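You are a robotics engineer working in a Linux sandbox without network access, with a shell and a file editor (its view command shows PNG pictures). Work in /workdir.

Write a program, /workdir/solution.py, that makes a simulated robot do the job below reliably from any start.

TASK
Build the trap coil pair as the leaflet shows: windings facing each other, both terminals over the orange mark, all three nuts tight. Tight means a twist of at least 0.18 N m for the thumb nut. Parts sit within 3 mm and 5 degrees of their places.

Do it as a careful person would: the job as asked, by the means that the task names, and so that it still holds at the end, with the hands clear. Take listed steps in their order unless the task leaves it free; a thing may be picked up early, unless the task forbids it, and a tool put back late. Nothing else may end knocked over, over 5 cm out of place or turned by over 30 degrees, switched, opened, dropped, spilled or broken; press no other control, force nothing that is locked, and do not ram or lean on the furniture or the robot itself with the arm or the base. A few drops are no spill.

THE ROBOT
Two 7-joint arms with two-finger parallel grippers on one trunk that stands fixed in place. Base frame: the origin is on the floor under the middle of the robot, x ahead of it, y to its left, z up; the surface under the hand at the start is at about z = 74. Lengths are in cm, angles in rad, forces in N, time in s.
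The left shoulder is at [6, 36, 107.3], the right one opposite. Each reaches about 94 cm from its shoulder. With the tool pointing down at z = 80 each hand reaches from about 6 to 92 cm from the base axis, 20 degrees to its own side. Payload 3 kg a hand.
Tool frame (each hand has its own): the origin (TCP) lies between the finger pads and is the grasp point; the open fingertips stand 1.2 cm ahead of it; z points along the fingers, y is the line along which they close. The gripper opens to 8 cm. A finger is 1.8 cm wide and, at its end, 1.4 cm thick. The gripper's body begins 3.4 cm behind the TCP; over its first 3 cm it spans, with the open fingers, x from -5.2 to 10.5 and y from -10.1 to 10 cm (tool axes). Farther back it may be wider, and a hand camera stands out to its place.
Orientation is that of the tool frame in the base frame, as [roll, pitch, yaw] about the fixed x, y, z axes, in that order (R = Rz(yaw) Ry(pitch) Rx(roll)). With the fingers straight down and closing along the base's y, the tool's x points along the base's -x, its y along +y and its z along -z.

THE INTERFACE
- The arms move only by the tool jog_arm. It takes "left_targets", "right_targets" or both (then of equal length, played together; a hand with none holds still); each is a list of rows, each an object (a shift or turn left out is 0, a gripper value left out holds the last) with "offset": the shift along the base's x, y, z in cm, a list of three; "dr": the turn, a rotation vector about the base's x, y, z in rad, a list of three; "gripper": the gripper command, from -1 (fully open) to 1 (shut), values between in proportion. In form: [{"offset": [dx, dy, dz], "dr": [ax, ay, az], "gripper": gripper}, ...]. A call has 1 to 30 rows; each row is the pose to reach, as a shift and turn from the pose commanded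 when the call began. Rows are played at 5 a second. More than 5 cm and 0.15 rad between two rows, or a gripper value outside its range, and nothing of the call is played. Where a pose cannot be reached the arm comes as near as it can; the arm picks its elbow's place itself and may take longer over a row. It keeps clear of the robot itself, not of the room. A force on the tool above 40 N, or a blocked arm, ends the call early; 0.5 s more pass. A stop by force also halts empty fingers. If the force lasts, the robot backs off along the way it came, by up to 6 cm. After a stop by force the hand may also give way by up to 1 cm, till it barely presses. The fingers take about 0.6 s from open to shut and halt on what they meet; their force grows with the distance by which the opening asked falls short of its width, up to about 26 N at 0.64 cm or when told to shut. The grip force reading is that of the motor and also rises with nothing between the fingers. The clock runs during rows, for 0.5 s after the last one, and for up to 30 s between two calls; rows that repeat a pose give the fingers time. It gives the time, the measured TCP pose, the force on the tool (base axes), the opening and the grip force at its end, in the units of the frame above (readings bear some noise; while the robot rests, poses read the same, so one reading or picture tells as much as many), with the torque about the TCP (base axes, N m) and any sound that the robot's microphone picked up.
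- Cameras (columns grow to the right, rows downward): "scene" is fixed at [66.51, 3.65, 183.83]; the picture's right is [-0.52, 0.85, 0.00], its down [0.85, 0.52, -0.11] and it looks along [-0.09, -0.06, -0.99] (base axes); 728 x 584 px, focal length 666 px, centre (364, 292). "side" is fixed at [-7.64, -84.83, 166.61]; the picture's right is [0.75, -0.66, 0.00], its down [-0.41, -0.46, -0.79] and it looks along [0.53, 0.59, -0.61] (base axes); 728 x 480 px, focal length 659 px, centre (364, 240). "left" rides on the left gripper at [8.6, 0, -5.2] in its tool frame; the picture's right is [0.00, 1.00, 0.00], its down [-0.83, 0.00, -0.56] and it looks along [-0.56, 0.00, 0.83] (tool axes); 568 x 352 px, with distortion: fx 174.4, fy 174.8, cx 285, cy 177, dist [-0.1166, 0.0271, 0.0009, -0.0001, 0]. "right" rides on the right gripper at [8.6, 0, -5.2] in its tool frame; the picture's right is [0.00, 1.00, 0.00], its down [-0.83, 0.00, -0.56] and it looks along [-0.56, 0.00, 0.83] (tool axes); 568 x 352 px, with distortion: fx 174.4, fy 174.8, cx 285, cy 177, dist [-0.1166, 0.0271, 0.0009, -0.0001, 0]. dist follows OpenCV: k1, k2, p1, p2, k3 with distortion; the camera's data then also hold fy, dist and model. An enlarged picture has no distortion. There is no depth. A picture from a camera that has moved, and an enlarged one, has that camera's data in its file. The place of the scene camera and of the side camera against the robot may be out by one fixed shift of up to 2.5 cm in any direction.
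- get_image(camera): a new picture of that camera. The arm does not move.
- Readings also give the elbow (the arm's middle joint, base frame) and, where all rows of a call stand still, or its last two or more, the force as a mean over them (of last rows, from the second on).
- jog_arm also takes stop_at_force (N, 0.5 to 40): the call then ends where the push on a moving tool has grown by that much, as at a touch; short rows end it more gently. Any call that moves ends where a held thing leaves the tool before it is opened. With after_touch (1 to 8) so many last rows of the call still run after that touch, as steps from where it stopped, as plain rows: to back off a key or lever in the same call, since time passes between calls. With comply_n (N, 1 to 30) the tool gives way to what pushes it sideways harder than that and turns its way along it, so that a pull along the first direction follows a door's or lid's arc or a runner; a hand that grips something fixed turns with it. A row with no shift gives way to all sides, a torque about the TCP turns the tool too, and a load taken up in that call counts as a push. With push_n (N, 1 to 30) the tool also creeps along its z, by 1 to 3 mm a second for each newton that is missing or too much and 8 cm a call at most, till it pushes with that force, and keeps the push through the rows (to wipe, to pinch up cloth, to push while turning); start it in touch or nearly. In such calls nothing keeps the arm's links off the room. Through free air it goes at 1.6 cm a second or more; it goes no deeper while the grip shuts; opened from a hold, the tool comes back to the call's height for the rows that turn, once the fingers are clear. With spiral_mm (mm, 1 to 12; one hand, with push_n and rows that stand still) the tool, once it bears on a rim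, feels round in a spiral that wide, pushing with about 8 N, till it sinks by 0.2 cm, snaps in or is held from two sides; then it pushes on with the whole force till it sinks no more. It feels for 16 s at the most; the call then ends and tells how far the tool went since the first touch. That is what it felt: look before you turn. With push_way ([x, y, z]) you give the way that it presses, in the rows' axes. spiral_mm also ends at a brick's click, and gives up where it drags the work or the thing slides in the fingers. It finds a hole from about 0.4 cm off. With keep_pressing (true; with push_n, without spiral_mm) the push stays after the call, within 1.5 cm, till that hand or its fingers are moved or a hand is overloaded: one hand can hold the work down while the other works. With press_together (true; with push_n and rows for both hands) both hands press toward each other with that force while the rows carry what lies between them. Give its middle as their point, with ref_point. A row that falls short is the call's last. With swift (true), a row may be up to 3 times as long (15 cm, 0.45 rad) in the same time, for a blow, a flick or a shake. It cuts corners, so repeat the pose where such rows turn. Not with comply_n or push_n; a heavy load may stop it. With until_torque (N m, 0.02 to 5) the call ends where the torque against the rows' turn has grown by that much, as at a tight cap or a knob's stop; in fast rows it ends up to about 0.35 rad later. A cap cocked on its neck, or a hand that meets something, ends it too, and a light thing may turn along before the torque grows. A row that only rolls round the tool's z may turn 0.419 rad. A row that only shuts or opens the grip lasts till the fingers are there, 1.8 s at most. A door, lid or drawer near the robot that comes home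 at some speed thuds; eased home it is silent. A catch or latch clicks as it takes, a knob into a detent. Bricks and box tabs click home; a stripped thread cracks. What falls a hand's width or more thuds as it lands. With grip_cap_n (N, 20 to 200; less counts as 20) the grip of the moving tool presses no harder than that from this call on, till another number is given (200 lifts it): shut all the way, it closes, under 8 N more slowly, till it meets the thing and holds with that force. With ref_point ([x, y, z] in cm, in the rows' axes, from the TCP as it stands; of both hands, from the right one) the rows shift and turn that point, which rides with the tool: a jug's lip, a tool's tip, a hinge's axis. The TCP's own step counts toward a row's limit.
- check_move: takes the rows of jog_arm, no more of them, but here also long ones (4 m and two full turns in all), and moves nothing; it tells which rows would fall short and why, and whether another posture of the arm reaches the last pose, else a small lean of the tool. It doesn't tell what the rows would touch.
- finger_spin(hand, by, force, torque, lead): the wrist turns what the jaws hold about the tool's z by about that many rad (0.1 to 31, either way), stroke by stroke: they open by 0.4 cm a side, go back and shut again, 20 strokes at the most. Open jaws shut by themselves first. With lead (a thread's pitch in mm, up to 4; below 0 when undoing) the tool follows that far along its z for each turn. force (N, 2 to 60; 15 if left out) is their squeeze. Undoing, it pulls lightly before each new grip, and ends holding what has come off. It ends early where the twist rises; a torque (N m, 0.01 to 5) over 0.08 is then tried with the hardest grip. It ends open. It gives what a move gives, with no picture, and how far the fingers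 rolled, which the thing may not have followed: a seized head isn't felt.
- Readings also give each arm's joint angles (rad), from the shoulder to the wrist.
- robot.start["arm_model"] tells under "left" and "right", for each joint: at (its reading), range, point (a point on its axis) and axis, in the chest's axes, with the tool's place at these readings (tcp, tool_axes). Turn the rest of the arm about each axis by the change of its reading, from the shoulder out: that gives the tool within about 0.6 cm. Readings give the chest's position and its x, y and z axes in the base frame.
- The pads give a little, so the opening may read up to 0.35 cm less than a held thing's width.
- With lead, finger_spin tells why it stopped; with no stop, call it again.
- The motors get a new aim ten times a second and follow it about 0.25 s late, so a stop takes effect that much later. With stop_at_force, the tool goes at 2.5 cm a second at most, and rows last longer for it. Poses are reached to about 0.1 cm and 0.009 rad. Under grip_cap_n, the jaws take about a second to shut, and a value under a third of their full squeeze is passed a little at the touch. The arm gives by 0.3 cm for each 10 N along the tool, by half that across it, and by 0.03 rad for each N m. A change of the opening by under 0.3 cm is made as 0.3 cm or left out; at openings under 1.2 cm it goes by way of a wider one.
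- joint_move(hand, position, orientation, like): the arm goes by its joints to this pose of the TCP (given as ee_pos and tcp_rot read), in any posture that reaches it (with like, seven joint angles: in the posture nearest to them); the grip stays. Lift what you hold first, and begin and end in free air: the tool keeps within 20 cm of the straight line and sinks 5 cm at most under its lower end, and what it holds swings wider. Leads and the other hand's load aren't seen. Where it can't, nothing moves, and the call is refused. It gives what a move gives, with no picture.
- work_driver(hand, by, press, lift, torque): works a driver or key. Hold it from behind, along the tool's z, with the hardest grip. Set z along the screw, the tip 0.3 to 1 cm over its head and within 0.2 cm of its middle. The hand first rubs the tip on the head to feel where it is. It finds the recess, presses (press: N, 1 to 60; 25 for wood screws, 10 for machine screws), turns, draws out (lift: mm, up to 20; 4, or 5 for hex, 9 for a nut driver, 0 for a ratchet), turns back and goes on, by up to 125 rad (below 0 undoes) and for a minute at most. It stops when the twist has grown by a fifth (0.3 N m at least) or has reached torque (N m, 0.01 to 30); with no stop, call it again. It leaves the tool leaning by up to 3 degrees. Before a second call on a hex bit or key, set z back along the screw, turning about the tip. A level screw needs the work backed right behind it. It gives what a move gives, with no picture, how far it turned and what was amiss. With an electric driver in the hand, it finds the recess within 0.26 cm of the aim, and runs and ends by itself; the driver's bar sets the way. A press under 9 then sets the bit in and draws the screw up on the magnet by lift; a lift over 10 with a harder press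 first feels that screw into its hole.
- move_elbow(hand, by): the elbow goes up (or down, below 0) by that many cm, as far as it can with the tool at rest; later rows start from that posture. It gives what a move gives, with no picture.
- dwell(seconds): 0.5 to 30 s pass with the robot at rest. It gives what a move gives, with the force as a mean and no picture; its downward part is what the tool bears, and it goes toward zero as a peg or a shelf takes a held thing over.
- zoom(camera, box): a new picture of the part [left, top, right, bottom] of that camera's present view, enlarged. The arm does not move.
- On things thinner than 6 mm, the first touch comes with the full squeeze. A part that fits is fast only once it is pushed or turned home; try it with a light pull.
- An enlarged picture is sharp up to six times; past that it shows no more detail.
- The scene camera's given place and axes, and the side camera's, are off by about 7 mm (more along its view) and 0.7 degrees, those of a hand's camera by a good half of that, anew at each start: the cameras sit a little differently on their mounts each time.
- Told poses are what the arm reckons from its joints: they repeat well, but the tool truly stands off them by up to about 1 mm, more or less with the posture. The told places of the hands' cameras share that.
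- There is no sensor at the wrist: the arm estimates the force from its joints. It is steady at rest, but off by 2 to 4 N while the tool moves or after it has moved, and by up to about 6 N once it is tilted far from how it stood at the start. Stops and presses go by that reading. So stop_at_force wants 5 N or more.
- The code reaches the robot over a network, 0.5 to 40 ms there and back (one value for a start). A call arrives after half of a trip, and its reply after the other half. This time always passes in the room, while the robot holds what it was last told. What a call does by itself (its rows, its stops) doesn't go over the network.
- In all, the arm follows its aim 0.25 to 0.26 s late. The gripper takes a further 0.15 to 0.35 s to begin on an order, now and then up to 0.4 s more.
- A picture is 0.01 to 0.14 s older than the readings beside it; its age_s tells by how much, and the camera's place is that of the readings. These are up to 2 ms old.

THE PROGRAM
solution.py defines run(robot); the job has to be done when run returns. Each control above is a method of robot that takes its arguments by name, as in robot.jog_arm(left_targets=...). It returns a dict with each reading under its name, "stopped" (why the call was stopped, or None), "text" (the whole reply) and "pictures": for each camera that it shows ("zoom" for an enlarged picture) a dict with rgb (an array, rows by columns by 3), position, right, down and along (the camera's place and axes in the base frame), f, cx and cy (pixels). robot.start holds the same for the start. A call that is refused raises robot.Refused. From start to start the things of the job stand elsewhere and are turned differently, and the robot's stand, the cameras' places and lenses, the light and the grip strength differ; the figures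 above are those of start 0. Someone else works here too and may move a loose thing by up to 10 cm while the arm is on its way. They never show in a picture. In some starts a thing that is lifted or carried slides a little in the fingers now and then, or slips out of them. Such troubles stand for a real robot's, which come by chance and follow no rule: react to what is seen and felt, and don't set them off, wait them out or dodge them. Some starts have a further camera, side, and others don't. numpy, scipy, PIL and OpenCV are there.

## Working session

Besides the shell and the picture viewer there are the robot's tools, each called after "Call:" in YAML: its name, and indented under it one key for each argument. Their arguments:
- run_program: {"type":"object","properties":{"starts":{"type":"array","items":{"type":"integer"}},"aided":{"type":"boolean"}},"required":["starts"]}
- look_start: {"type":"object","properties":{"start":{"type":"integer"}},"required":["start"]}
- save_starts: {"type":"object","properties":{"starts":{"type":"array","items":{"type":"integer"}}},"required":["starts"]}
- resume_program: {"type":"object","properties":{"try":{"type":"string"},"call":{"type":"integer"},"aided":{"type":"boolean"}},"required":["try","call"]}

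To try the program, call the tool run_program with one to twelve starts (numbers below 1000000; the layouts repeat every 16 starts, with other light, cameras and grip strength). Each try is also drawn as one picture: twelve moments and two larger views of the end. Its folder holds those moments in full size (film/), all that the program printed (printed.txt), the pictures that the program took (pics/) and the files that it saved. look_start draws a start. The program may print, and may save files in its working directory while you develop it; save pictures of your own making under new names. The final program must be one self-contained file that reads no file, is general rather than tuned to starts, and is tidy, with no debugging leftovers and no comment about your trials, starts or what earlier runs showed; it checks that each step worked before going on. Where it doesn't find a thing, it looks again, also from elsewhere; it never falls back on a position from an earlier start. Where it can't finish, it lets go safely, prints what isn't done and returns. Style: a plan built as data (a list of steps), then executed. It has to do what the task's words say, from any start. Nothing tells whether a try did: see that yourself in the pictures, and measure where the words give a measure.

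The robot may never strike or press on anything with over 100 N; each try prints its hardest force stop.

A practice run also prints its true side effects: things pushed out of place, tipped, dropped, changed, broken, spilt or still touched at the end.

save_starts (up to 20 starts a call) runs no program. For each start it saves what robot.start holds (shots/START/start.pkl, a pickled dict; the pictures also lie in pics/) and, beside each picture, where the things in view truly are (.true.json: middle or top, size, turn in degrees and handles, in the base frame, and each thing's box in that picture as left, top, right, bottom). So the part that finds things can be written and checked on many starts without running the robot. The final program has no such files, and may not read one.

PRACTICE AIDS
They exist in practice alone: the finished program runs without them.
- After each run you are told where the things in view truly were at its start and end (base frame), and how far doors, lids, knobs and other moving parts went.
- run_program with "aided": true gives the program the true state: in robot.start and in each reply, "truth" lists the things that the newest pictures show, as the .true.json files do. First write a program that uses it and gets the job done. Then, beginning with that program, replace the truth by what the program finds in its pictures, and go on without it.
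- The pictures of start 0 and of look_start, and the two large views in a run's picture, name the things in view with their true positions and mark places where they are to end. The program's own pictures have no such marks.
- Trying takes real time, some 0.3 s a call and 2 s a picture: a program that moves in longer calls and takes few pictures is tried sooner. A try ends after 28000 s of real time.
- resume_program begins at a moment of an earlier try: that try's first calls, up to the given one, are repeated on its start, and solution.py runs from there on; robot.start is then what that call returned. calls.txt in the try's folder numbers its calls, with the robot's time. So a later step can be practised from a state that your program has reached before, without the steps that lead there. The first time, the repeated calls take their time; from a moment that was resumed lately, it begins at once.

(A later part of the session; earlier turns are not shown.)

```bash
cd /workdir && cat parts/00_head.py parts/10_shapes.py parts/20_vision.py
```

```text
"""Build the trap coil pair: lower coil, cell, three spacers, upper coil, three nuts.

Parts are found by fitting their known shapes to the camera pictures. Lengths are in cm,
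angles in rad, forces in N; a pose is a 4 x 4 matrix in the robot's base frame.
"""
import functools
import itertools
from collections import namedtuple
from dataclasses import dataclass

import cv2
import numpy as np
from scipy.spatial import ConvexHull, cKDTree
from scipy.spatial.transform import Rotation

TABLE = 74.0
UP = np.array([0.0, 0.0, 1.0])
DEG = np.pi / 180


# ---------------------------------------------------------------- poses

def pose(origin=(0, 0, 0), rotvec=(0, 0, 0)):
    T = np.eye(4)
    T[:3, :3] = cv2.Rodrigues(np.array(rotvec, float))[0]
    T[:3, 3] = origin
    return T


def shift(x=0.0, y=0.0, z=0.0):
    return pose((x, y, z))


def turn(x=0.0, y=0.0, z=0.0):
    return pose(rotvec=(x, y, z))


def inv(T):
    return np.linalg.inv(T)


def apply(T, points):
    return np.asarray(points, float) @ T[:3, :3].T + T[:3, 3]


def rotvec(T):
    return Rotation.from_matrix(T[:3, :3]).as_rotvec()


def wrap(angle):
    return (angle + np.pi) % (2 * np.pi) - np.pi


def unit(v):
    return v / np.maximum(np.linalg.norm(v, axis=-1, keepdims=True), 1e-9)


def around(radius, angles):
    return radius * np.stack([np.cos(angles), np.sin(angles)], -1)


def apart(A, B):
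    """Level distance between the origins of two poses."""
    return float(np.hypot(*(A[:2, 3] - B[:2, 3])))


def turned_by(A, B):
    """Angle of the turn between two poses."""
    return float(np.linalg.norm(rotvec(A @ inv(B))))


def between(a, b):
    """Angle between two directions."""
    return float(np.arccos(np.clip(unit(a) @ unit(b), -1, 1)))


# ---------------------------------------------------------------- shapes

def rectangle(x0, x1, y0, y1):
    return [(x0, y0), (x1, y0), (x1, y1), (x0, y1)]


def square(half):
    return rectangle(-half, half, -half, half)


def trace(outline, step):
    """Points and tangents along a circle (x, y, radius) or a polygon."""
    if np.ndim(outline) == 1:
        count = max(12, int(2 * np.pi * outline[2] / step))
        angles = np.arange(count) * 2 * np.pi / count
        return outline[:2] + around(outline[2], angles), around(1, angles + np.pi / 2)
    points, tangents = [], []
    for a, b in zip(outline, np.roll(outline, -1, 0)):
        count = max(1, round(np.linalg.norm(b - a) / step))
        points.append(a + (b - a) * (np.arange(count)[:, None] + 0.5) / count)
        tangents.append(np.tile(unit(b - a), (count, 1)))
    return np.vstack(points), np.vstack(tangents)


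def at_height(xy, z):
    return np.column_stack([xy, np.full(len(xy), float(z))])


def circle_span(start, way, circle, radius):
    """Where rays enter and leave an endless upright cylinder."""
    p, d = start[:, :2] - circle[:2], way[:, :2]
    a, b = (d * d).sum(1) + 1e-12, (p * d).sum(1)
    square_root = b * b - a * ((p * p).sum(1) - radius ** 2)
    root = np.where(square_root > 0, np.sqrt(np.abs(square_root)), -np.inf)
    return (-b - root) / a, (-b + root) / a


class Prism:
    """A circle or convex polygon drawn out from z0 to z1, with round holes through it.

    `edges` names those that show in pictures: bottom, top and sides.
    """

    def __init__(self, outline, z0, z1, colour=None, holes=(), edges="bts", step=0.6):
        self.z0, self.z1, self.colour, self.edges = z0, z1, colour, edges
        self.outline = np.array(outline, float)
        self.holes = [np.array(hole, float) for hole in holes]
        self.round = self.outline.ndim == 1
        self.planes = np.array([[0, 0, 1, -z1], [0, 0, -1, z0]], float)
        if not self.round:
            hull = ConvexHull(self.outline)
            self.outline = self.outline[hull.vertices]
            self.planes = np.vstack([self.planes, np.insert(hull.equations, 2, 0, 1)])
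        rims = [trace(line, step / 6) for line in [self.outline] + self.holes]
        self.rim, self.rim_way = (np.vstack(part) for part in zip(*rims))
        wall = np.vstack([trace(line, step)[0] for line in [self.outline] + self.holes])
        face = np.array(list(itertools.product(*(
            np.linspace(a, b, int((b - a) / step) + 4) for a, b in zip(wall.min(0), wall.max(0))))))
        face = face[self.flat_distance(face) < -0.1]
        levels = np.linspace(z0, z1, int((z1 - z0) / step) + 3)
        self.skin = np.vstack([at_height(face, z0), at_height(face, z1)]
                              + [at_height(wall, z) for z in levels[1:-1]])
        self.cloud = np.vstack([self.skin, at_height(wall, z0), at_height(wall, z1)])

    def flat_distance(self, xy):
        if self.round:
            distance = np.hypot(*(xy - self.outline[:2]).T) - self.outline[2]
        else:
            distance = (xy @ self.planes[2:, :2].T + self.planes[2:, 3]).max(1)
        for hole in self.holes:
            distance = np.maximum(distance, hole[2] - np.hypot(*(xy - hole[:2]).T))
        return distance

    def distance(self, points):
        flat = self.flat_distance(points[:, :2])
        tall = np.maximum(self.z0 - points[:, 2], points[:, 2] - self.z1)
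        return np.hypot(np.maximum(flat, 0), np.maximum(tall, 0)) + np.minimum(np.maximum(flat, tall), 0)

    def hides(self, points, eye, grow):
        way = eye - points
        slope = way @ self.planes[:, :3].T + 1e-12
        cut = (grow - points @ self.planes[:, :3].T - self.planes[:, 3]) / slope
        enter, leave = np.where(slope < 0, cut, 0).max(1), np.where(slope > 0, cut, 1).min(1)
        if self.round:
            a, b = circle_span(points, way, self.outline, self.outline[2] + grow)
            enter, leave = np.maximum(enter, a), np.minimum(leave, b)
        hit = leave > enter
        for hole in self.holes:
            a, b = circle_span(points, way, hole, hole[2] - grow)
            hit &= (a > enter) | (b < leave)
        return hit

    def contour(self, eye):
        """Points and tangents of the edges, with the sides as they stand out for this eye."""
        lines = [(at_height(self.rim, z), at_height(self.rim_way, 0))
                 for z, letter in ((self.z0, "b"), (self.z1, "t")) if letter in self.edges]
        feet = self.outline if len(self.outline) == 4 else []
        if self.round:
            towards = eye[:2] - self.outline[:2]
            spread = np.arccos(min(1, self.outline[2] / max(np.hypot(*towards), 1e-6)))
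            feet = self.outline[:2] + around(
                self.outline[2], np.arctan2(towards[1], towards[0]) + np.array([-spread, spread]))
        levels = np.arange(self.z0 + 0.1, self.z1 - 0.05, 0.1)
        if "s" in self.edges:
            lines += [(np.column_stack([np.tile(foot, (len(levels), 1)), levels]),
                       np.tile(UP, (len(levels), 1))) for foot in feet]
        return lines


class Shape:
    """A rigid body made of prisms and other shapes, each given alone or as (piece, pose)."""

    def __init__(self, *pieces):
        self.pieces = []
        for piece in pieces:
            piece, T = piece if isinstance(piece, tuple) else (piece, np.eye(4))
            inner = piece.pieces if isinstance(piece, Shape) else [(piece, np.eye(4), None)]
            self.pieces += [(prism, T @ L, inv(T @ L)) for prism, L, _ in inner]
        self.cloud = np.vstack([apply(T, prism.cloud) for prism, T, _ in self.pieces])
        self.middle = (self.cloud.min(0) + self.cloud.max(0)) / 2
        self.radius = float(np.linalg.norm(self.cloud - self.middle, axis=1).max())

    def distance(self, points):
        return np.min([prism.distance(apply(back, points)) for prism, _, back in self.pieces], 0)

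    def hides(self, points, eye, grow=-0.03):
        return np.any([prism.hides(apply(back, points), apply(back, eye), grow)
                       for prism, _, back in self.pieces], 0)

    def contour(self, eye):
        lines = [(apply(T, points), ways @ T[:3, :3].T) for prism, T, back in self.pieces
                 for points, ways in prism.contour(apply(back, eye))]
        points, ways = (np.vstack(part) for part in zip(*lines))
        seen = ~self.hides(points, eye)
        return points[seen], ways[seen]

    def skin(self, eye):
        """The visible surface, as {colour: points}."""
        patches = {}
        for prism, T, _ in self.pieces:
            if prism.colour:
                patches.setdefault(prism.colour, []).append(apply(T, prism.skin))
        patches = {colour: np.vstack(points) for colour, points in patches.items()}
        return {colour: points[~self.hides(points, eye)] for colour, points in patches.items()}


def lowest(bodies):
    """The height of the lowest point of some bodies, each given as (shape, pose)."""
    return min(apply(T, shape.cloud)[:, 2].min() for shape, T in bodies)


# Base and coil have their origin under the middle of the stud circle, with mark and terminal at -y.
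STUD_ANGLES = np.array([90, 210, 330]) * DEG
STUDS = around(6.2, STUD_ANGLES)
PLATE_TOP, POCKET_FLOOR, STUD_TOP = 1.5, 0.9, 10.3
FLANGE, COIL_HEIGHT, BORE = 0.5, 1.8, 2.5
SPACER_HEIGHT, CELL_HEIGHT, NUT_HEIGHT = 6.2, 5.6, 1.4
STACK_TOP = PLATE_TOP + 2 * FLANGE + SPACER_HEIGHT
STAND_TOP, PEGS = 0.8, (-4.8, 0.0, 4.8)

STUD = Shape(Prism((0, 0, 0.31), PLATE_TOP, STUD_TOP - 0.3, "brass", edges="s", step=0.4),
             Prism((0, 0, 0.17), STUD_TOP - 0.3, STUD_TOP, edges="t", step=0.3))
BASE = Shape(
    Prism([(x, y) for x, ys in ((7.3, (-7, 8)), (8, (-6.3, 7.3))) for x in (x, -x) for y in ys],
          0, PLATE_TOP, "pale", step=1.0),
    Prism(square(1.65), PLATE_TOP, PLATE_TOP, edges="t"),
    Prism(rectangle(-2, 2, -7, -6.4), PLATE_TOP, PLATE_TOP + 0.01, "red", edges="t"),
    *((STUD, shift(*stud)) for stud in STUDS))
COIL_OUTLINE = np.vstack([stud + around(1.0, angle + np.arange(-2, 3) * 30 * DEG)
                          for stud, angle in zip(STUDS, STUD_ANGLES)]
                         + [around(5.2, np.arange(24) * 15 * DEG), [(-1.2, -6.2), (1.2, -6.2)]])
COIL = Shape(
    Prism(COIL_OUTLINE, 0, FLANGE, "lime", [(0, 0, BORE)] + [(*stud, 0.34) for stud in STUDS]),
    Prism((0, 0, 4.79), FLANGE, COIL_HEIGHT - 0.1, "red", [(0, 0, 2.8)]),
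    Prism((0, 0, 2.8), FLANGE, COIL_HEIGHT, None, [(0, 0, BORE)], edges="t"),
    Prism(rectangle(-1, 1, -6.1, -5.2), FLANGE, 1.5, "red"),
    Prism(rectangle(-1, 1, -6.1, -5.2), -0.01, 0, "red", edges="b"))
TURNED_COIL = Shape((COIL, shift(z=COIL_HEIGHT) @ turn(y=np.pi)))
CELL = Shape(Prism(square(1.5), 0, 1.0, "glass"), Prism((0, 0, 0.8), 1.0, 1.4, edges=""),
             Prism(square(1.2), 1.4, CELL_HEIGHT, "glass"))
SPACER = Shape(Prism((0, 0, 0.79), 0, SPACER_HEIGHT, "pale", step=0.4))
NUT = Shape(Prism((0, 0, 0.85), 0, 0.5, "brass", [(0, 0, 0.33)], step=0.4),
            Prism((0, 0, 1.27), 0.5, NUT_HEIGHT, "brass", [(0, 0, 0.33)], step=0.4))
STAND = Shape(Prism(rectangle(-6.8, 6.8, -1.8, 1.8), 0, STAND_TOP, "dark"),
              *(Prism((x, 0, 0.25), STAND_TOP, 2.2, edges="") for x in PEGS))
# The leaflet has its origin at the middle of its lower edge and leans back along +x.
LEANING = pose((0, 0, 0.2), (0, -54 * DEG, 0))
LEAFLET = Shape((Prism(rectangle(0, 32.5, -21, 21), -0.3, 0, "pale", edges="t", step=1.5), LEANING))
LEAFLET_FOOT = Shape(
    *((Prism(rectangle(0.3, 4, *ys), -0.3, 0, "pale", step=0.9), LEANING) for ys in ((-21, -16), (16, 21))),
    *((Prism(rectangle(0.3, 4, *ys), -0.3, 0, "mat", step=0.9), LEANING) for ys in ((-24, -21), (21, 24))),
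    Prism(rectangle(-2.5, -0.3, -21, 21), -0.1, 0, "mat", step=3.0))


def slab(x, y, z):
    return Prism(rectangle(*x, *y), *z, edges="", step=2.0)


# The bench's shelf and the instruments beyond its tape, from the near right corner of its top.
FIXTURES = Shape(slab((50.5, 75), (-3, 110), (35, 39)), slab((27, 52), (69, 110), (0, 11)),
                 slab((52, 75), (66, 110), (0, 30)))


def fingers(opening):
    """Both fingers in the tool frame, each drawn in the y-z plane."""
    half = opening / 2
    pad = [(half, 1.2), (half + 1.35, 1.2), (half + 1.35, -0.6), (half, -0.6)]
    shank = [(half + 0.8, -0.6), (half + 1.4, -0.6), (half + 2.5, -2.3),
             (half + 2.5, -3.5), (half + 1.0, -3.5), (half + 1.0, -2.2)]
    across = pose(rotvec=unit(np.ones(3)) * 120 * DEG)
    return Shape(*((Prism(outline, -width, width, edges="", step=0.9), turn(z=side) @ across)
                   for outline, width in ((pad, 0.9), (shank, 1.05)) for side in (0, np.pi)))


PALM = Shape(slab((-1.7, 1.7), (-10.1, 10.1), (-5.0, -3.4)),
             Prism([(x, y) for w, h in ((2.0, 10.1), (2.7, 2.5)) for x in (w, -w) for y in (h, -h)],
                   -7.6, -4.4, edges="", step=2.0),
             Prism([(x, y) for w, h in ((2.2, 10.4), (3.2, 3.0)) for x in (w, -w) for y in (h, -h)],
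                   -12.6, -7.6, edges="", step=2.0))
HAND = Shape(PALM,
             slab((-5.3, -2.6), (-1.7, 1.7), (-8.7, -4.6)),
             (slab((-1.5, 1.5), (-1.6, 1.6), (-1.4, 1.4)), pose((9.5, 0, -6.8), (0, -34 * DEG, 0))),
             (slab((-3.8, 3.8), (-0.7, 0.7), (-0.7, 0.7)), pose((5.8, 0, -8.5), (0, -23 * DEG, 0))),
             Prism((0, 0, 9.5), -16.0, -11.5, edges="", step=3.0),
             Prism((0, 0, 5.5), -29.5, -16.0, edges="", step=3.0))
WRIST = Shape(Prism((0, 0, 6.0), -12.0, 12.0, edges="", step=3.0))


# ---------------------------------------------------------------- fitting shapes to pictures

def chroma(rgb):
    """log(R/G), log(B/G) and log G."""
    light = np.log(cv2.GaussianBlur(rgb.astype(np.float32), (0, 0), 0.7) + 6)
    return np.dstack([light[..., 0] - light[..., 1], light[..., 2] - light[..., 1], light[..., 1]])


def mat_colour(rgb):
    """The chroma of the green bench mat, which serves as a camera's white balance."""
    values = chroma(rgb)[::2, ::2].reshape(-1, 3)
    values = values[(values[:, 0] < -0.04) & (values[:, 1] < -0.08) & (values[:, 2] > 3.6)]
    mat = np.median(values, 0)
    for _ in range(4):
        mat = np.median(values[np.hypot(*(values[:, :2] - mat[:2]).T) < 0.08], 0)
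    return mat


def gradients(light):
    smooth = cv2.GaussianBlur(light, (0, 0), 0.7)
    return (cv2.Sobel(smooth, cv2.CV_32F, 1, 0, scale=0.125),
            cv2.Sobel(smooth, cv2.CV_32F, 0, 1, scale=0.125))


def sample(image, uv):
    uv = np.asarray(uv, np.float32)
    grid = uv if uv.ndim == 3 else uv[:, None]
    values = cv2.remap(image, grid[..., 0], grid[..., 1], cv2.INTER_LINEAR)
    return values if uv.ndim == 3 else values[:, 0]


# The shares of a shape's edges and colours that a picture bears out, and the share of it in sight.
Fit = namedtuple("Fit", "pose edges colour seen")
NO_FIT = Fit(None, 0.0, 0.0, 0.0)


def merit(fit):
    return fit.edges * (0.4 + 0.6 * fit.colour)


def camera_pose(picture):
    axes = np.column_stack([picture["right"], picture["down"], picture["along"]])
    return pose(picture["position"], Rotation.from_matrix(axes).as_rotvec())


class View:
    """One picture without distortion, with its camera's pose and what blocks its sight."""
< truncated lines 352-384 >
... point):
        return self.f / max(1.0, (point - self.eye) @ self.camera[:3, 2])

    def shows(self, points, others=()):
        """Which points lie in the picture, hidden neither by the hand nor by `others`."""
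        uv = self.project(points)
        seen = ((uv > 3) & (uv < self.size - 4)).all(1)
        points = points + 0.2 * unit(self.eye - points)  # what a thing merely touches does not hide it
        for shape, T in self.blockers + list(others):
            back = inv(T)
            seen[seen] = ~shape.hides(apply(back, points[seen]), apply(back, self.eye), 0.06)
        return seen

    def share_shown(self, shape, T, others=()):
        return float(self.shows(apply(T, shape.cloud[::len(shape.cloud) // 300 + 1]), others).mean())

    def contour(self, shape, T, others, spacing):
        """Visible edge points and tangents in the shape's frame, about `spacing` pixels apart."""
        points, ways = shape.contour(apply(inv(T), self.eye))
        cells = np.column_stack([self.project(apply(T, points)) // spacing, points // 0.45])
        keep = np.unique(cells, axis=0, return_index=True)[1]
        keep = keep[self.shows(apply(T, points[keep]), others)]
        return points[keep], ways[keep]

    def normals(self, points, ways):
        along = unit(self.project(points + 0.01 * ways) - self.project(points))
        return along[..., ::-1] * (1, -1)

    def way_map(self, level):
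        """Direction of the edges (as a doubled angle) in the picture shrunk by 1.3 ** level."""
        if level not in self.way_maps:
            size = tuple(np.round(self.size / 1.3 ** level).astype(int).tolist())
            gx, gy = gradients(cv2.resize(self.light, size, interpolation=cv2.INTER_AREA))
            xx, yy, xy = (gx * gx).sum(2), (gy * gy).sum(2), (gx * gy).sum(2)
            weight = xx + yy + max(0.025, 2 * self.noise / 1.3 ** level) ** 2
            self.way_maps[level] = np.dstack([(xx - yy) / weight, 2 * xy / weight]), size / self.size
        return self.way_maps[level]

    def edge_offsets(self, points, ways, reach):
        """For each edge point: its normal, the pixels along that to the picture's edge, and a weight."""
        normal = self.normals(points, ways)
        steps = np.arange(-np.ceil(2 * reach) - 1, np.ceil(2 * reach) + 2) / 2
        uv = self.project(points)[:, None] + normal[:, None] * steps[:, None]
        gx, gy = sample(self.gx, uv), sample(self.gy, uv)
        nx, ny = normal[:, 0, None, None], normal[:, 1, None, None]
        across = np.linalg.norm(gx * nx + gy * ny, axis=2)
        along = np.linalg.norm(gy * nx - gx * ny, axis=2)
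        left, mid, right = across[:, :-2], across[:, 1:-1], across[:, 2:]
        peak = (mid >= left) & (mid > right) & (mid > 2.2 * self.noise) & (along[:, 1:-1] < 0.6 * mid)
        strength = peak * mid / (mid + 0.04)
        best = np.arange(len(mid)), (strength * np.exp(-(steps[1:-1] / reach) ** 2)).argmax(1)
        bend = np.minimum(left[best] - 2 * mid[best] + right[best], -1e-6)
        offset = steps[1:-1][best[1]] + np.clip(0.25 * (left[best] - right[best]) / bend, -0.3, 0.3)
        return normal, offset, strength[best]

    def slopes(self, points, normal, frame):
        """Pixels that edge points move along their normals per small shift and turn in `frame`."""
        local = (points - self.eye) @ self.camera[:3, :3]
        depth = local[:, 2:]
        pull = np.hstack([normal, -(normal * local[:, :2]).sum(1, keepdims=True) / depth])
        pull = self.f / depth * pull @ self.camera[:3, :3].T
        return np.hstack([pull @ frame[:3, :3], np.cross(points - frame[:3, 3], pull) @ frame[:3, :3]])

    def judge(self, shape, T, others=()):
        points, ways = self.contour(shape, T, others, 4)
        if len(points) < 12:
            return NO_FIT
        slack = max(1.0, 0.04 * self.pixels_per_cm(apply(T, shape.middle)))
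        _, offset, strength = self.edge_offsets(apply(T, points), ways @ T[:3, :3].T, slack + 0.5)
        shares = []
        for colour, skin in shape.skin(apply(inv(T), self.eye)).items():
            skin = apply(T, skin)
            skin = skin[self.shows(skin, others)]
            if len(skin) > 3:
                shares.append(sample(self.colours[colour], self.project(skin)).mean())
        return Fit(T, float(np.mean((strength > 0) & (np.abs(offset) < slack))),
                   float(np.mean(shares)) if shares else 0.0, self.share_shown(shape, T, others))

    def search(self, shape, T, frame, span, others, count):
        """The best poses on a grid within +-span (x, y, z, roll, pitch, yaw in `frame`), and its step."""
        middle = apply(T, shape.middle)
        lever = shape.radius * 0.8 + np.linalg.norm(middle - frame[:3, 3])
        extent = span * np.repeat([1, lever], 3)
        step = max(0.08, 1.2 / self.pixels_per_cm(middle))
        while np.prod(2 * np.round(extent / step) + 1) > 12000:
            step *= 1.1
        way_map, scale = self.way_map(
            max(0, round(np.log(step * self.pixels_per_cm(middle) / 1.2) / np.log(1.3))))
        points, ways = self.contour(shape, T, others, 3 / scale[0])
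        if len(points) < 12:
            return [], step
        thin = slice(None, None, len(points) // 200 + 1)
        local = inv(frame) @ T
        points, ways = apply(local, points[thin]), ways[thin] @ local[:3, :3].T
        axes = [np.linspace(-s, s, 2 * round(e / step) + 1) * (round(e / step) > 0)
                for s, e in zip(span, extent)]
        shifts, turns = (np.array(list(itertools.product(*half))) for half in (axes[:3], axes[3:]))
        scores = []
        for R in frame[:3, :3] @ Rotation.from_rotvec(turns).as_matrix():
            turned = points @ R.T + frame[:3, 3]
            nx, ny = self.normals(turned, ways @ R.T).T
            uv = self.project(turned + (shifts @ frame[:3, :3].T)[:, None])
            found = sample(way_map, (uv + 0.5) * scale - 0.5)
            scores.append((found[..., 0] * (nx * nx - ny * ny) + found[..., 1] * 2 * nx * ny).mean(1))
        scores = np.concatenate(scores)
        moves = np.hstack([np.tile(shifts, (len(turns), 1)), np.repeat(turns, len(shifts), 0)])
        best, top = [], scores.max()
        while len(best) < count and scores.max() > 0.7 * top > 0:
            move = moves[scores.argmax()]
            best.append(frame @ pose(move[:3], move[3:]) @ local)
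            scores[np.linalg.norm((moves - move) * np.repeat([1, lever], 3), axis=1) < 2.5 * step] = -1
        return best, step

    def refine(self, shape, T, frame, span, others, reach):
        """Slide and turn a shape, as far as `span` frees it, until its edges lie on the picture's."""
        free, total = span > 0, np.zeros(6)
        reach = max(2.0, reach * self.pixels_per_cm(apply(T, shape.middle)))
        for k, reach in enumerate(np.geomspace(reach, max(1.5, reach / 3), 7)):
            if k % 4 == 0:
                points, ways = self.contour(shape, T, others, 4)
                if len(points) < 12:
                    break
            world = apply(T, points)
            normal, offset, strength = self.edge_offsets(world, ways @ T[:3, :3].T, reach)
            slopes, move = self.slopes(world, normal, frame)[:, free], np.zeros(6)
            stiffness = 4 / span[free] ** 2
            for _ in range(3):
                weight = strength / (1 + ((offset - slopes @ move[free]) / (0.35 * reach)) ** 2)
                move[free] = np.linalg.solve(slopes.T * weight @ slopes + np.diag(stiffness),
                                             slopes.T * weight @ offset - stiffness * total[free])
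            total += move
            T = frame @ pose(move[:3], move[3:]) @ inv(frame) @ T
        return T

    def fit(self, shape, T, span, others=(), loose=0.0, frame=None, count=3):
        """The best fit of a shape near T: `span` is searched, `loose` may give while refining.

        Both are about the shape's middle, in the base's axes, unless a frame is given.
        """
        frame = pose(apply(T, shape.middle)) if frame is None else frame
        span = np.array(span, float)
        starts, step = self.search(shape, T, frame, span, others, count)
        fits = [self.judge(shape, self.refine(shape, S, frame, np.maximum(span, loose), others, 1.3 * step),
                           others) for S in starts]
        return max(fits, key=merit, default=NO_FIT)

    def fit_askew(self, shape, T, span):
        """The best fit of a shape near T that may also be tilted and at another height."""
        middle, loose = pose(apply(T, shape.middle)), (2, 2, 4, 0.4, 0.4, 0.2)
        fit = max((self.fit(shape, middle @ turn(*tilt) @ inv(middle) @ T, span, loose=loose, count=2)
                   for tilt in [(0, 0), *around(22 * DEG, np.arange(6) * 60 * DEG)]), key=merit)
        if fit is NO_FIT:
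            return fit
        for _ in range(2):
            fit = max(fit, self.fit(shape, fit.pose, (0.4, 0.4, 0, 0.2, 0.2, 0.1), loose=loose), key=merit)
        foot = lowest([(shape, fit.pose)])
        return self.judge(shape, self.along_sight(shape, fit.pose, np.clip(foot, TABLE, TABLE + STUD_TOP) - foot))

    def along_sight(self, shape, T, rise):
        """A shape's pose moved along the line of sight until it is so much higher."""
        ray = apply(T, shape.middle) - self.eye
        return shift(*ray * rise / ray[2]) @ T

    def level_map(self, image, xs, ys, offset):
        """An image's values at the points (x, y, 0) + offset of an even grid."""
        grid = np.column_stack([(0, ys[1] - ys[0], 0), (xs[1] - xs[0], 0, 0),
                                (xs[0], ys[0], 0) + offset - self.eye])
        lens = np.array([[self.f, 0, self.centre[0]], [0, self.f, self.centre[1]], [0, 0, 1]])
        return cv2.warpPerspective(image, lens @ self.camera[:3, :3].T @ grid, (len(ys), len(xs)),
                                   flags=cv2.WARP_INVERSE_MAP | cv2.INTER_LINEAR)

    def uncovered(self, others):
        """A mask of the pixels that neither the hand nor `others` cover."""
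        mask = np.ones(self.rgb.shape[:2], np.float32)
        for shape, T in self.blockers + list(others):
            for prism, L, _ in shape.pieces:
                uv = np.clip(self.project(apply(T @ L, prism.cloud)), -9999, 9999)
                cv2.fillConvexPoly(mask, cv2.convexHull(np.round(uv).astype(np.int32)), 0)
        return mask

    def changed(self, before, margin=0.0):
        """A mask of the pixels within `margin` cm of what differs from an earlier view of the same camera."""
        change = cv2.GaussianBlur(self.light - before.light, (0, 0), 1.0)
        change = np.linalg.norm(change - np.median(change, (0, 1)), axis=2)
        width = 2 * max(2, round(margin * self.f / (self.eye[2] - TABLE))) + 1
        return cv2.dilate((change > max(0.1, 5 * np.median(change))).astype(np.float32), np.ones((width, width)))

    def spots(self, shape, poses, xs, ys, free, count):
        """Where on the bench a shape, in one of these poses, has its colours stand out in the `free` pixels."""
        size = min(shape.radius, 8)
        eye, width = self.eye - (xs.mean(), ys.mean(), TABLE), int(3 * size / (xs[1] - xs[0])) | 1
        scores = []
        for T in poses:
            maps = []
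            for colour, points in shape.skin(apply(inv(T), eye)).items():
                mask = self.colours[colour] * free
                points = points[np.unique(points // (size / 6), axis=0, return_index=True)[1]]
                maps += [self.level_map(mask, xs, ys, point + TABLE * UP) for point in apply(T, points)]
            share = np.mean(maps, 0)
            scores.append(share - 0.7 * cv2.blur(share, (width, width)))
        score, which, found = np.max(scores, 0), np.argmax(scores, 0), []
        while len(found) < count and score.max() > 0.12:
            i, j = np.unravel_index(score.argmax(), score.shape)
            found.append(shift(xs[i], ys[j], TABLE) @ poses[which[i, j]])
            score[np.hypot(xs[:, None] - xs[i], ys - ys[j]) < min(shape.radius + 1, 4)] = 0
        return found

    def bench_corner(self):
        """The near right corner of the mat as a pose, or None where the picture lacks an edge."""
        xs, ys = np.arange(20, 90, 0.25), np.arange(-65, 45, 0.25)
        shown, mat = (self.level_map(image, xs, ys, TABLE * UP)
                      for image in (self.uncovered(()), self.colours["mat"] * self.uncovered(())))
        corner = []
        for axis, values in ((1, xs), (0, ys)):
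            area, lines = mat.sum(axis), shown.sum(axis)
            rise = np.convolve(area, [1] * 6 + [-1] * 6, "same")
            rise[np.convolve(lines < 0.5 * np.roll(lines, -8), np.ones(12), "same") > 0] = 0
            first = np.flatnonzero(rise > max(150, 0.5 * rise.max()))
            if not len(first) or area[:first[0] - 6].max(initial=0) > 0.3 * area.max():
                return None
            corner.append(values[first[0] + rise[first[0]:first[0] + 12].argmax()])
        return shift(*corner, TABLE)


def on_bench(T):
    return pose((*T[:2, 3], TABLE), (0, 0, np.arctan2(T[1, 0], T[0, 0])))


def fit_mount(views, poses, shape):
    """The mount of a camera under which a shape on the bench fits all its views, and the shape's pose.

    `poses` are where the shape seems to be in each view alone.
    """
    terms = np.vstack([np.hstack([-view.told[:3, :3], np.eye(3)[:, :2]]) for view in views])
    gaps = np.concatenate([T[:3, 3] - TABLE * UP for T in poses])
    *offset, x, y = np.linalg.lstsq(terms, gaps, rcond=None)[0]
    mount, T = pose(offset), shift(x, y, TABLE) @ pose(rotvec=rotvec(on_bench(poses[0])))
    stiffness, total = 1 / np.array([0.6] * 3 + [0.008] * 3 + [1, 1, 0.1]) ** 2, np.zeros(9)
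    for reach in (7, 5, 4, 3, 2.5, 2, 1.5, 1.5):
        rows, offsets, strengths = [], [], []
        frame = pose(T[:3, 3])
        for view in views:
            view.camera = view.told @ mount
            points, ways = view.contour(shape, T, (), 4)
            world = apply(T, points)
            normal, offset, strength = view.edge_offsets(world, ways @ T[:3, :3].T, reach)
            rows.append(np.hstack([-view.slopes(world, normal, view.camera),
                                   view.slopes(world, normal, frame)[:, [0, 1, 5]]]))
            offsets.append(offset)
            strengths.append(strength)
        slopes, offset, strength = np.vstack(rows), np.concatenate(offsets), np.concatenate(strengths)
        move = np.zeros(9)
        for _ in range(3):
            weight = 0.1 * strength / (1 + ((offset - slopes @ move) / (0.35 * reach)) ** 2)
            move = np.linalg.solve(slopes.T * weight @ slopes + np.diag(stiffness),
                                   slopes.T * weight @ offset - stiffness * total)
        total += move
        mount = mount @ pose(move[:3], move[3:6])
        T = frame @ pose((*move[6:8], 0), (0, 0, move[8])) @ inv(frame) @ T
    for view in views:
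        view.camera = view.told @ mount
    return mount, T
```

```bash
cd /workdir && sed -n 44,85p parts/20_vision.py; cat parts/30_kinds.py parts/40_robot.py
```

```text
class View:
    """One picture without distortion, with its camera's pose and what blocks its sight."""

    def __init__(self, picture, told, mount, mat, blockers=()):
        self.rgb, self.f, self.mat, self.blockers = picture["rgb"], picture["f"], mat, list(blockers)
        self.centre = np.array([picture["cx"], picture["cy"]]) - 0.5
        self.size = np.array(self.rgb.shape[1::-1])
        self.told, self.camera = told, told @ mount
        self.light = np.log(self.rgb.astype(np.float32) + 25)
        self.gx, self.gy = gradients(self.light)
        self.noise = max(0.004, float(np.percentile(np.sqrt((self.gx ** 2 + self.gy ** 2).sum(2)), 35)))
        self.colours, self.way_maps = self.classify(), {}

    def classify(self):
        red, blue, bright = np.moveaxis(chroma(self.rgb) - self.mat - (0.21, 0.11, 0), 2, 0)
        hue, depth = np.degrees(np.arctan2(-blue, red)) % 360, np.hypot(red, blue)
        lilac = (hue > 235) & (depth < 0.4)
        masks = dict(red=(hue > 15) & (hue < 59) & (depth > 0.27),
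                     brass=(hue > 58) & (hue < 92) & (depth > 0.38),
                     lime=(hue > 105) & (hue < 145) & (depth > 0.33),
                     mat=(hue > 132) & (hue < 180) & (depth > 0.15) & (depth < 0.34),
                     pale=((depth < 0.15) | (hue < 100) & (depth < 0.25)) & (bright > -0.5),
                     glass=((depth < 0.17) | lilac) & (bright > -0.6),
                     dark=((depth < 0.2) | lilac) & (bright < -0.05))
        return {name: mask.astype(np.float32) for name, mask in masks.items()}

    @property
    def eye(self):
        return self.camera[:3, 3]

    def project(self, points):
        local = (points - self.eye) @ self.camera[:3, :3]
        return self.f * local[..., :2] / np.maximum(local[..., 2:], 1e-3) + self.centre

    def pixels_per_cm(self, point):
        return self.f / max(1.0, (point - self.eye) @ self.camera[:3, 2])

    def shows(self, points, others=()):
        """Which points lie in the picture, hidden neither by the hand nor by `others`."""
        uv = self.project(points)
# ---------------------------------------------------------------- the things of the job

class Trouble(Exception):
    """A step did not go as planned."""


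# One way to lie on the bench. Searches try the pose at `yaws` and let it turn by `play`;
# a part let go within `slack` of the pose tips into it by itself. All three are in degrees.
Rest = namedtuple("Rest", "pose yaws play slack", defaults=(np.eye(4), (0,), 0, 0))
# Where to pinch a part: the point between the pads, the line along which they close, their opening.
Pinch = namedtuple("Pinch", "point closing width")


def grounded(shape, T):
    """A shape's pose turned as T is, with its middle over the origin and its lowest point on the ground."""
    return shift(*-apply(T, shape.middle)[:2], -apply(T, shape.cloud)[:, 2].min()) @ T


def lying(shape, play, tilt=90):
    return Rest(grounded(shape, turn(y=tilt * DEG)), range(0, 2 * play, 15), play)


def axial(count):
    return [turn(z=2 * np.pi * k / count) for k in range(count)]


def end_over_end(length):
    return shift(z=length) @ turn(y=np.pi)


def ring_pinches(radius, height, width, angles):
    return [Pinch((*around(radius, angle * DEG), height), (*around(1, angle * DEG), 0), width)
            for angle in angles]


def rod_pinches(length, width):
    """Across the top, across the middle, and from end to end."""
    return [Pinch((0, 0, length - 0.7), (0, 1, 0), width), Pinch((0, 0, length / 2), (0, 1, 0), width),
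            Pinch((0, 0, length / 2), (0, 0, 1), length)]


@dataclass(frozen=True, eq=False)
class Kind:
    name: str
    shape: Shape
    rests: list  # the one from which it is mounted comes first
    count: int = 1
    sign: Shape = None  # the piece to look for by its colours, if not the whole shape
    symmetries: tuple = (np.eye(4),)
    pinches: tuple = ()
    floor: float = 0.25  # how far the fingertips stay above the part's foot
    entry: float = STUD_TOP  # height of its foot over the base's when it meets what guides it


BASE_KIND = Kind("base", BASE, [Rest(play=180)])
STAND_KIND = Kind("spacer stand", STAND, [Rest(yaws=range(0, 180, 10), play=10)])
LEAFLET_KIND = Kind("leaflet", LEAFLET, [Rest(yaws=range(-32, 33, 4), play=4)], sign=LEAFLET_FOOT)
LOWER_COIL = Kind("lower coil", COIL, [Rest(play=180)], floor=FLANGE + 0.12,
                  pinches=ring_pinches(3.6, 1.2, 2.53, range(-64, 245, 4)))
UPPER_COIL = Kind("upper coil", TURNED_COIL, [Rest(play=180)], entry=STUD_TOP - COIL_HEIGHT + FLANGE,
                  pinches=ring_pinches(3.75, 1.15, 2.83, (30, 150)) + ring_pinches(4.3, 1.15, 3.84, (270,)))
CELL_KIND = Kind("cell", CELL, [Rest(play=45), lying(CELL, 180, 93.7)], symmetries=axial(4),
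                 pinches=rod_pinches(CELL_HEIGHT, 2.37), entry=PLATE_TOP)
SPACER_KIND = Kind("spacer", SPACER, [Rest(), lying(SPACER, 90)], 3, floor=0.15,
                   symmetries=axial(24) + [S @ end_over_end(SPACER_HEIGHT) for S in axial(24)],
                   pinches=rod_pinches(SPACER_HEIGHT, 1.52))
NUT_KIND = Kind("nut", NUT, [Rest(slack=27), Rest(lying(NUT, 180).pose, play=180, slack=17),
                             Rest(end_over_end(NUT_HEIGHT))], 3, floor=0.18,
                symmetries=axial(24), pinches=[Pinch((0, 0, 0.95), (0, 1, 0), 2.5)])
COILS = [UPPER_COIL, LOWER_COIL]
KINDS = [LEAFLET_KIND, BASE_KIND, UPPER_COIL, LOWER_COIL, STAND_KIND, SPACER_KIND, NUT_KIND, CELL_KIND]


@dataclass(eq=False)
class Thing:
    kind: Kind
    pose: np.ndarray
    shape: Shape
    askew: bool = False  # it has fallen on something, so its tilt and height have to be measured too

    @property
    def body(self):
        return self.shape, self.pose

    @property
    def shows_yaw(self):
        return abs(self.pose[2, 2]) < 0.95 or self.kind.rests[0].play > 0

    @property
    def middle(self):
        return apply(self.pose, self.shape.middle)

    def resembles(self, other):
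        return (self.kind is other.kind and np.linalg.norm(self.middle - other.middle) < 1.0
                and between(self.pose[:3, 2], other.pose[:3, 2]) < 20 * DEG)

    def tilt(self):
        """The turn about its middle by which it lies off the nearest of its rests."""
        axis, middle = self.pose[:3, 2], pose(self.middle)
        angle = min((between(axis, UP) - between(rest.pose[:3, 2], UP) for rest in self.kind.rests), key=abs)
        return middle @ pose(rotvec=angle * unit(np.cross(UP, axis))) @ inv(middle)

    def relocate(self, T):
        """Take a new pose, less the turn about its own axis if it is round."""
        self.pose = T @ turn(z=0 if self.kind.rests[0].play or not self.askew else -rotvec(inv(self.pose) @ T)[2])

    def look_alikes(self):
        """The other ways to lie that could pass for this one from afar, each as (pose, play)."""
        foot = shift(*self.middle[:2], lowest([self.body]))
        return [(foot @ rest.pose, rest.play * DEG) for rest in self.kind.rests
                if len(rest.yaws) == 1 and abs(rest.pose[2, 2] - self.pose[2, 2]) > 0.5]


@dataclass(eq=False)
class Hold:
    kind: Kind
    pose: np.ndarray  # of the part, in the tool frame
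    width: float


# ---------------------------------------------------------------- arms and cameras

DOWN = turn(x=np.pi)
REACH, ROLL_RANGE, MOST_LEAN = 71.3, 150 * DEG, 56 * DEG
LEVEL = TABLE + 12.0  # fingertips and loads travel at this height, over the tallest part
ROW_SHIFT, ROW_TURN = 4.0, 0.135
HOME_JOINTS = [-0.16, -0.52, -0.27, 2.65, -0.16, 1.0, -0.31]


def raised(T, height):
    return shift(z=height) @ T


def lean_of(T):
    return np.arctan2(np.hypot(T[0, 2], T[1, 2]), -T[2, 2])


def tool_pose(coordinates):
    x, y, z, lean_x, lean_y, yaw = coordinates
    return pose((x, y, z), (lean_x, lean_y, 0)) @ turn(z=yaw) @ DOWN


@functools.lru_cache(maxsize=None)
def fingers_at(millimetres):
    return fingers(millimetres / 10)


class Arm:
    def __init__(self, robot, side):
        self.robot, self.side, self.sign = robot, side, 1 if side == "left" else -1
        self.shoulder = np.add(robot.start["chest position"], robot.start["arm_model"][side]["point"][0])
        self.home = tool_pose((40, 52 * self.sign, TABLE + 30, 0, 0, np.pi))
        self.hold, self.level = None, LEVEL
        self.read(robot.start)

    def read(self, reply):
        angles = reply[f"{self.side}_tcp_rot"]
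        self.tool = pose(reply[f"{self.side}_ee_pos"], Rotation.from_euler("xyz", angles).as_rotvec())
        self.opening, self.joints = reply[f"{self.side}_opening"], reply[f"{self.side}_joint angles"]
        self.squeeze, self.stopped = reply[f"{self.side}_grasp_force"], reply["stopped"] or ""
        if self.hold and ("left the tool" in self.stopped or self.opening < 0.5 * self.hold.width):
            name, self.hold = self.hold.kind.name, None
            raise Trouble(f"the {name} slipped out of the {self.side} hand")

    def middle_yaw(self, T):
        """The tool's yaw at which the wrist's roll is in the middle of its range."""
        out = T[:3, 3] - 20.7 * T[:3, 2] - self.shoulder
        return np.arctan2(out[1], out[0]) + np.pi - self.sign * np.pi / 4

    def coordinates(self, T):
        """Place, lean and yaw of a tool pose; straight lines in these keep the wrist within its range."""
        x, z = T[:3, 0], T[:3, 2]
        lean = unit(np.array([z[1], -z[0]])) * lean_of(T)
        level = x[:2] + z[:2] * x[2] / (1 - z[2] + 1e-9)
        middle = self.middle_yaw(T)
        return np.array([*T[:3, 3], *lean, middle + wrap(np.arctan2(level[1], level[0]) - middle)])

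    def wrist(self, T):
        """The pose of the wrist's hinge, with z along its axis."""
        way, W = T[:3, 2], np.eye(4)
        out = T[:3, 3] - 20.7 * way - self.shoulder
        ahead = unit(out - (out @ way) * way)
        W[:3] = np.column_stack([ahead, way, np.cross(ahead, way), self.shoulder + out - 8.8 * ahead])
        return W

    def stretch(self, T):
        return np.linalg.norm(self.wrist(T)[:3, 3] - self.shoulder)

    def overreaches(self, T):
        return not 24 < self.stretch(T) < REACH + 0.3

    def strain(self, T):
        """How awkward a tool pose is for this arm; infinite where it is out of reach."""
        lean = lean_of(T)
        if lean > MOST_LEAN or not 26 < (stretch := self.stretch(T)) < REACH:
            return np.inf
        roll = abs(self.coordinates(T)[5] - self.middle_yaw(T)) / (ROLL_RANGE - 0.4 * lean)
        if roll > 1:
            return np.inf
        across = max(0, -self.sign * T[1, 3] - 5) / 12
        return (max(0, stretch - 62) / 9) ** 2 + roll ** 4 + (lean / (22 * DEG)) ** 2 + across ** 2

    def targets(self, poses):
        """Rows for these poses; their turns count on past half a circle."""
        rows, last = [], np.zeros(3)
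        for T in poses:
            way = rotvec(T @ inv(self.tool))
            last = min(way, way - 2 * np.pi * unit(way), key=lambda way: np.linalg.norm(way - last))
            rows.append(dict(offset=(T[:3, 3] - self.tool[:3, 3]).tolist(), dr=last.tolist()))
        return rows

    def reaches(self, *poses):
        """The robot's own word on whether it can go through these poses, one after the other."""
        points = [self.coordinates(T) for T in (self.tool, *poses)]
        rows = self.targets(tool_pose(point) for a, b in zip(points, points[1:])
                            for point in np.linspace(a, b, 7)[1:])
        return "fall short" not in self.robot.check_move(**{f"{self.side}_targets": rows})["text"]

    def jog(self, rows, **options):
        self.read(self.robot.jog_arm(**{f"{self.side}_targets": rows}, **options))

    def glide(self, T, step, **options):
        """Play a straight line in tool coordinates, easing in and out, until it ends or is stopped."""
        for _ in range(5):
            here = self.coordinates(self.tool)
            way = self.coordinates(T) - here
            count = max(np.linalg.norm(way[:3]) / step, (np.hypot(*way[3:5]) + abs(way[5])) / ROW_TURN, 0.1)
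            calls = np.ceil(count / 21)
            shares = np.cumsum([0.3, 0.7] + [1] * max(0, int(np.ceil(count / calls)) - 2) + [0.7, 0.3, 0])
            self.jog(self.targets(tool_pose(here + way / calls * share) for share in shares / shares[-1]),
                     **options)
            if self.stopped or calls == 1:
                return

    def move(self, T, step=ROW_SHIFT, **options):
        """Go straight to a pose, `step` cm in a row."""
        for _ in range(2):
            self.glide(T, step, **options)
            if self.stopped:
                raise Trouble(f"the {self.side} arm was stopped: {self.stopped}")
            if np.linalg.norm(self.tool[:3, 3] - T[:3, 3]) < 0.5 and turned_by(self.tool, T) < 0.04:
                return
        raise Trouble(f"the {self.side} arm did not reach its pose")

    def feel_down(self, height, force, step=0.4, **options):
        """Lower the tool to a height at most, and tell whether a touch stopped it."""
        self.glide(raised(self.tool, height - self.tool[2, 3]), step, stop_at_force=force, **options)
        return bool(self.stopped)

    def settle(self, T, tip=(0, 0, 0)):
        """Correct the pose until the point `tip` of the tool frame is where T puts it."""
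        for _ in range(3):
            if np.hypot(*(apply(T, tip) - apply(self.tool, tip))[:2]) < 0.04 and turned_by(self.tool, T) < 0.006:
                break
            self.jog(self.targets([T, T]))

    def straighten(self):
        """With the hand at home, undo the drift of the elbow, which would bring joints to their limits."""
        if np.abs(np.subtract(self.joints, HOME_JOINTS)).max() > 0.2:
            self.read(self.robot.joint_move(hand=self.side, position=self.home[:3, 3].tolist(),
                                            orientation=[np.pi, 0, np.pi], like=HOME_JOINTS))

    def set_opening(self, width):
        self.jog([dict(gripper=float(np.clip(1 - width / 4, -1, 1)))] * 2)

    def fingers(self, opening=None):
        return fingers_at(round(10 * (self.opening if opening is None else opening)))

    def bodies(self, T, opening=None, hold=None):
        """What moves with the tool, as a list of (shape, pose)."""
        load = [(hold.kind.shape, T @ hold.pose)] if hold else []
        return [(HAND, T), (WRIST, self.wrist(T)), (self.fingers(opening), T)] + load

    def load(self):
        return self.bodies(self.tool, hold=self.hold)[3:]


class Camera:
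    def __init__(self, robot, name, arm=None):
        self.robot, self.name, self.arm = robot, name, arm
        self.lens = robot.start["pictures"][name]
        self.size = np.array(self.lens["rgb"].shape[1::-1], float)
        self.mat = mat_colour(self.lens["rgb"])
        self.seat = inv(arm.tool) @ camera_pose(self.lens) if arm else camera_pose(self.lens)
        self.mount = np.eye(4)  # the true camera in the frame of the told one

    def told(self):
        """The camera's pose; that of a hand's camera goes by the arm's readings, as its moves do."""
        return self.arm.tool @ self.seat if self.arm else self.seat

    def box(self, points, margin):
        """The part of the picture that holds these points and `margin` cm round them."""
        lens, size = self.lens, self.size
        local = apply(inv(self.told() @ self.mount), points)
        local[:, 2] = np.maximum(local[:, 2], 2.0)
        matrix = np.array([[lens["f"], 0, lens["cx"]], [0, lens.get("fy", lens["f"]), lens["cy"]], [0, 0, 1]])
        uv = cv2.projectPoints(local, np.zeros(3), np.zeros(3), matrix,
                               np.array(lens.get("dist", np.zeros(5)), float))[0][:, 0]
        scale = lens["f"] / local[:, 2].mean()
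        low, high = np.clip(uv.min(0) - margin * scale, 0, size), np.clip(uv.max(0) + margin * scale, 0, size)
        half = size / 2 * np.clip(((high - low) / size).max(), max(1 / 5, scale / 50), 1)
        middle = np.clip((low + high) / 2, half, size - half)
        return [*(middle - half), *(middle + half)]

    def view(self, shape=None, T=None, margin=2.0):
        """A new picture: of everything in sight, or enlarged on a shape."""
        box = [0, 0, *self.size] if shape is None else self.box(apply(T, shape.cloud), margin)
        picture = self.robot.zoom(camera=self.name, box=[float(edge) for edge in box])["pictures"]["zoom"]
        hand = [(self.arm.fingers(), self.arm.tool), (PALM, self.arm.tool)] if self.arm else []
        return View(picture, self.told(), self.mount, self.mat, hand)
```

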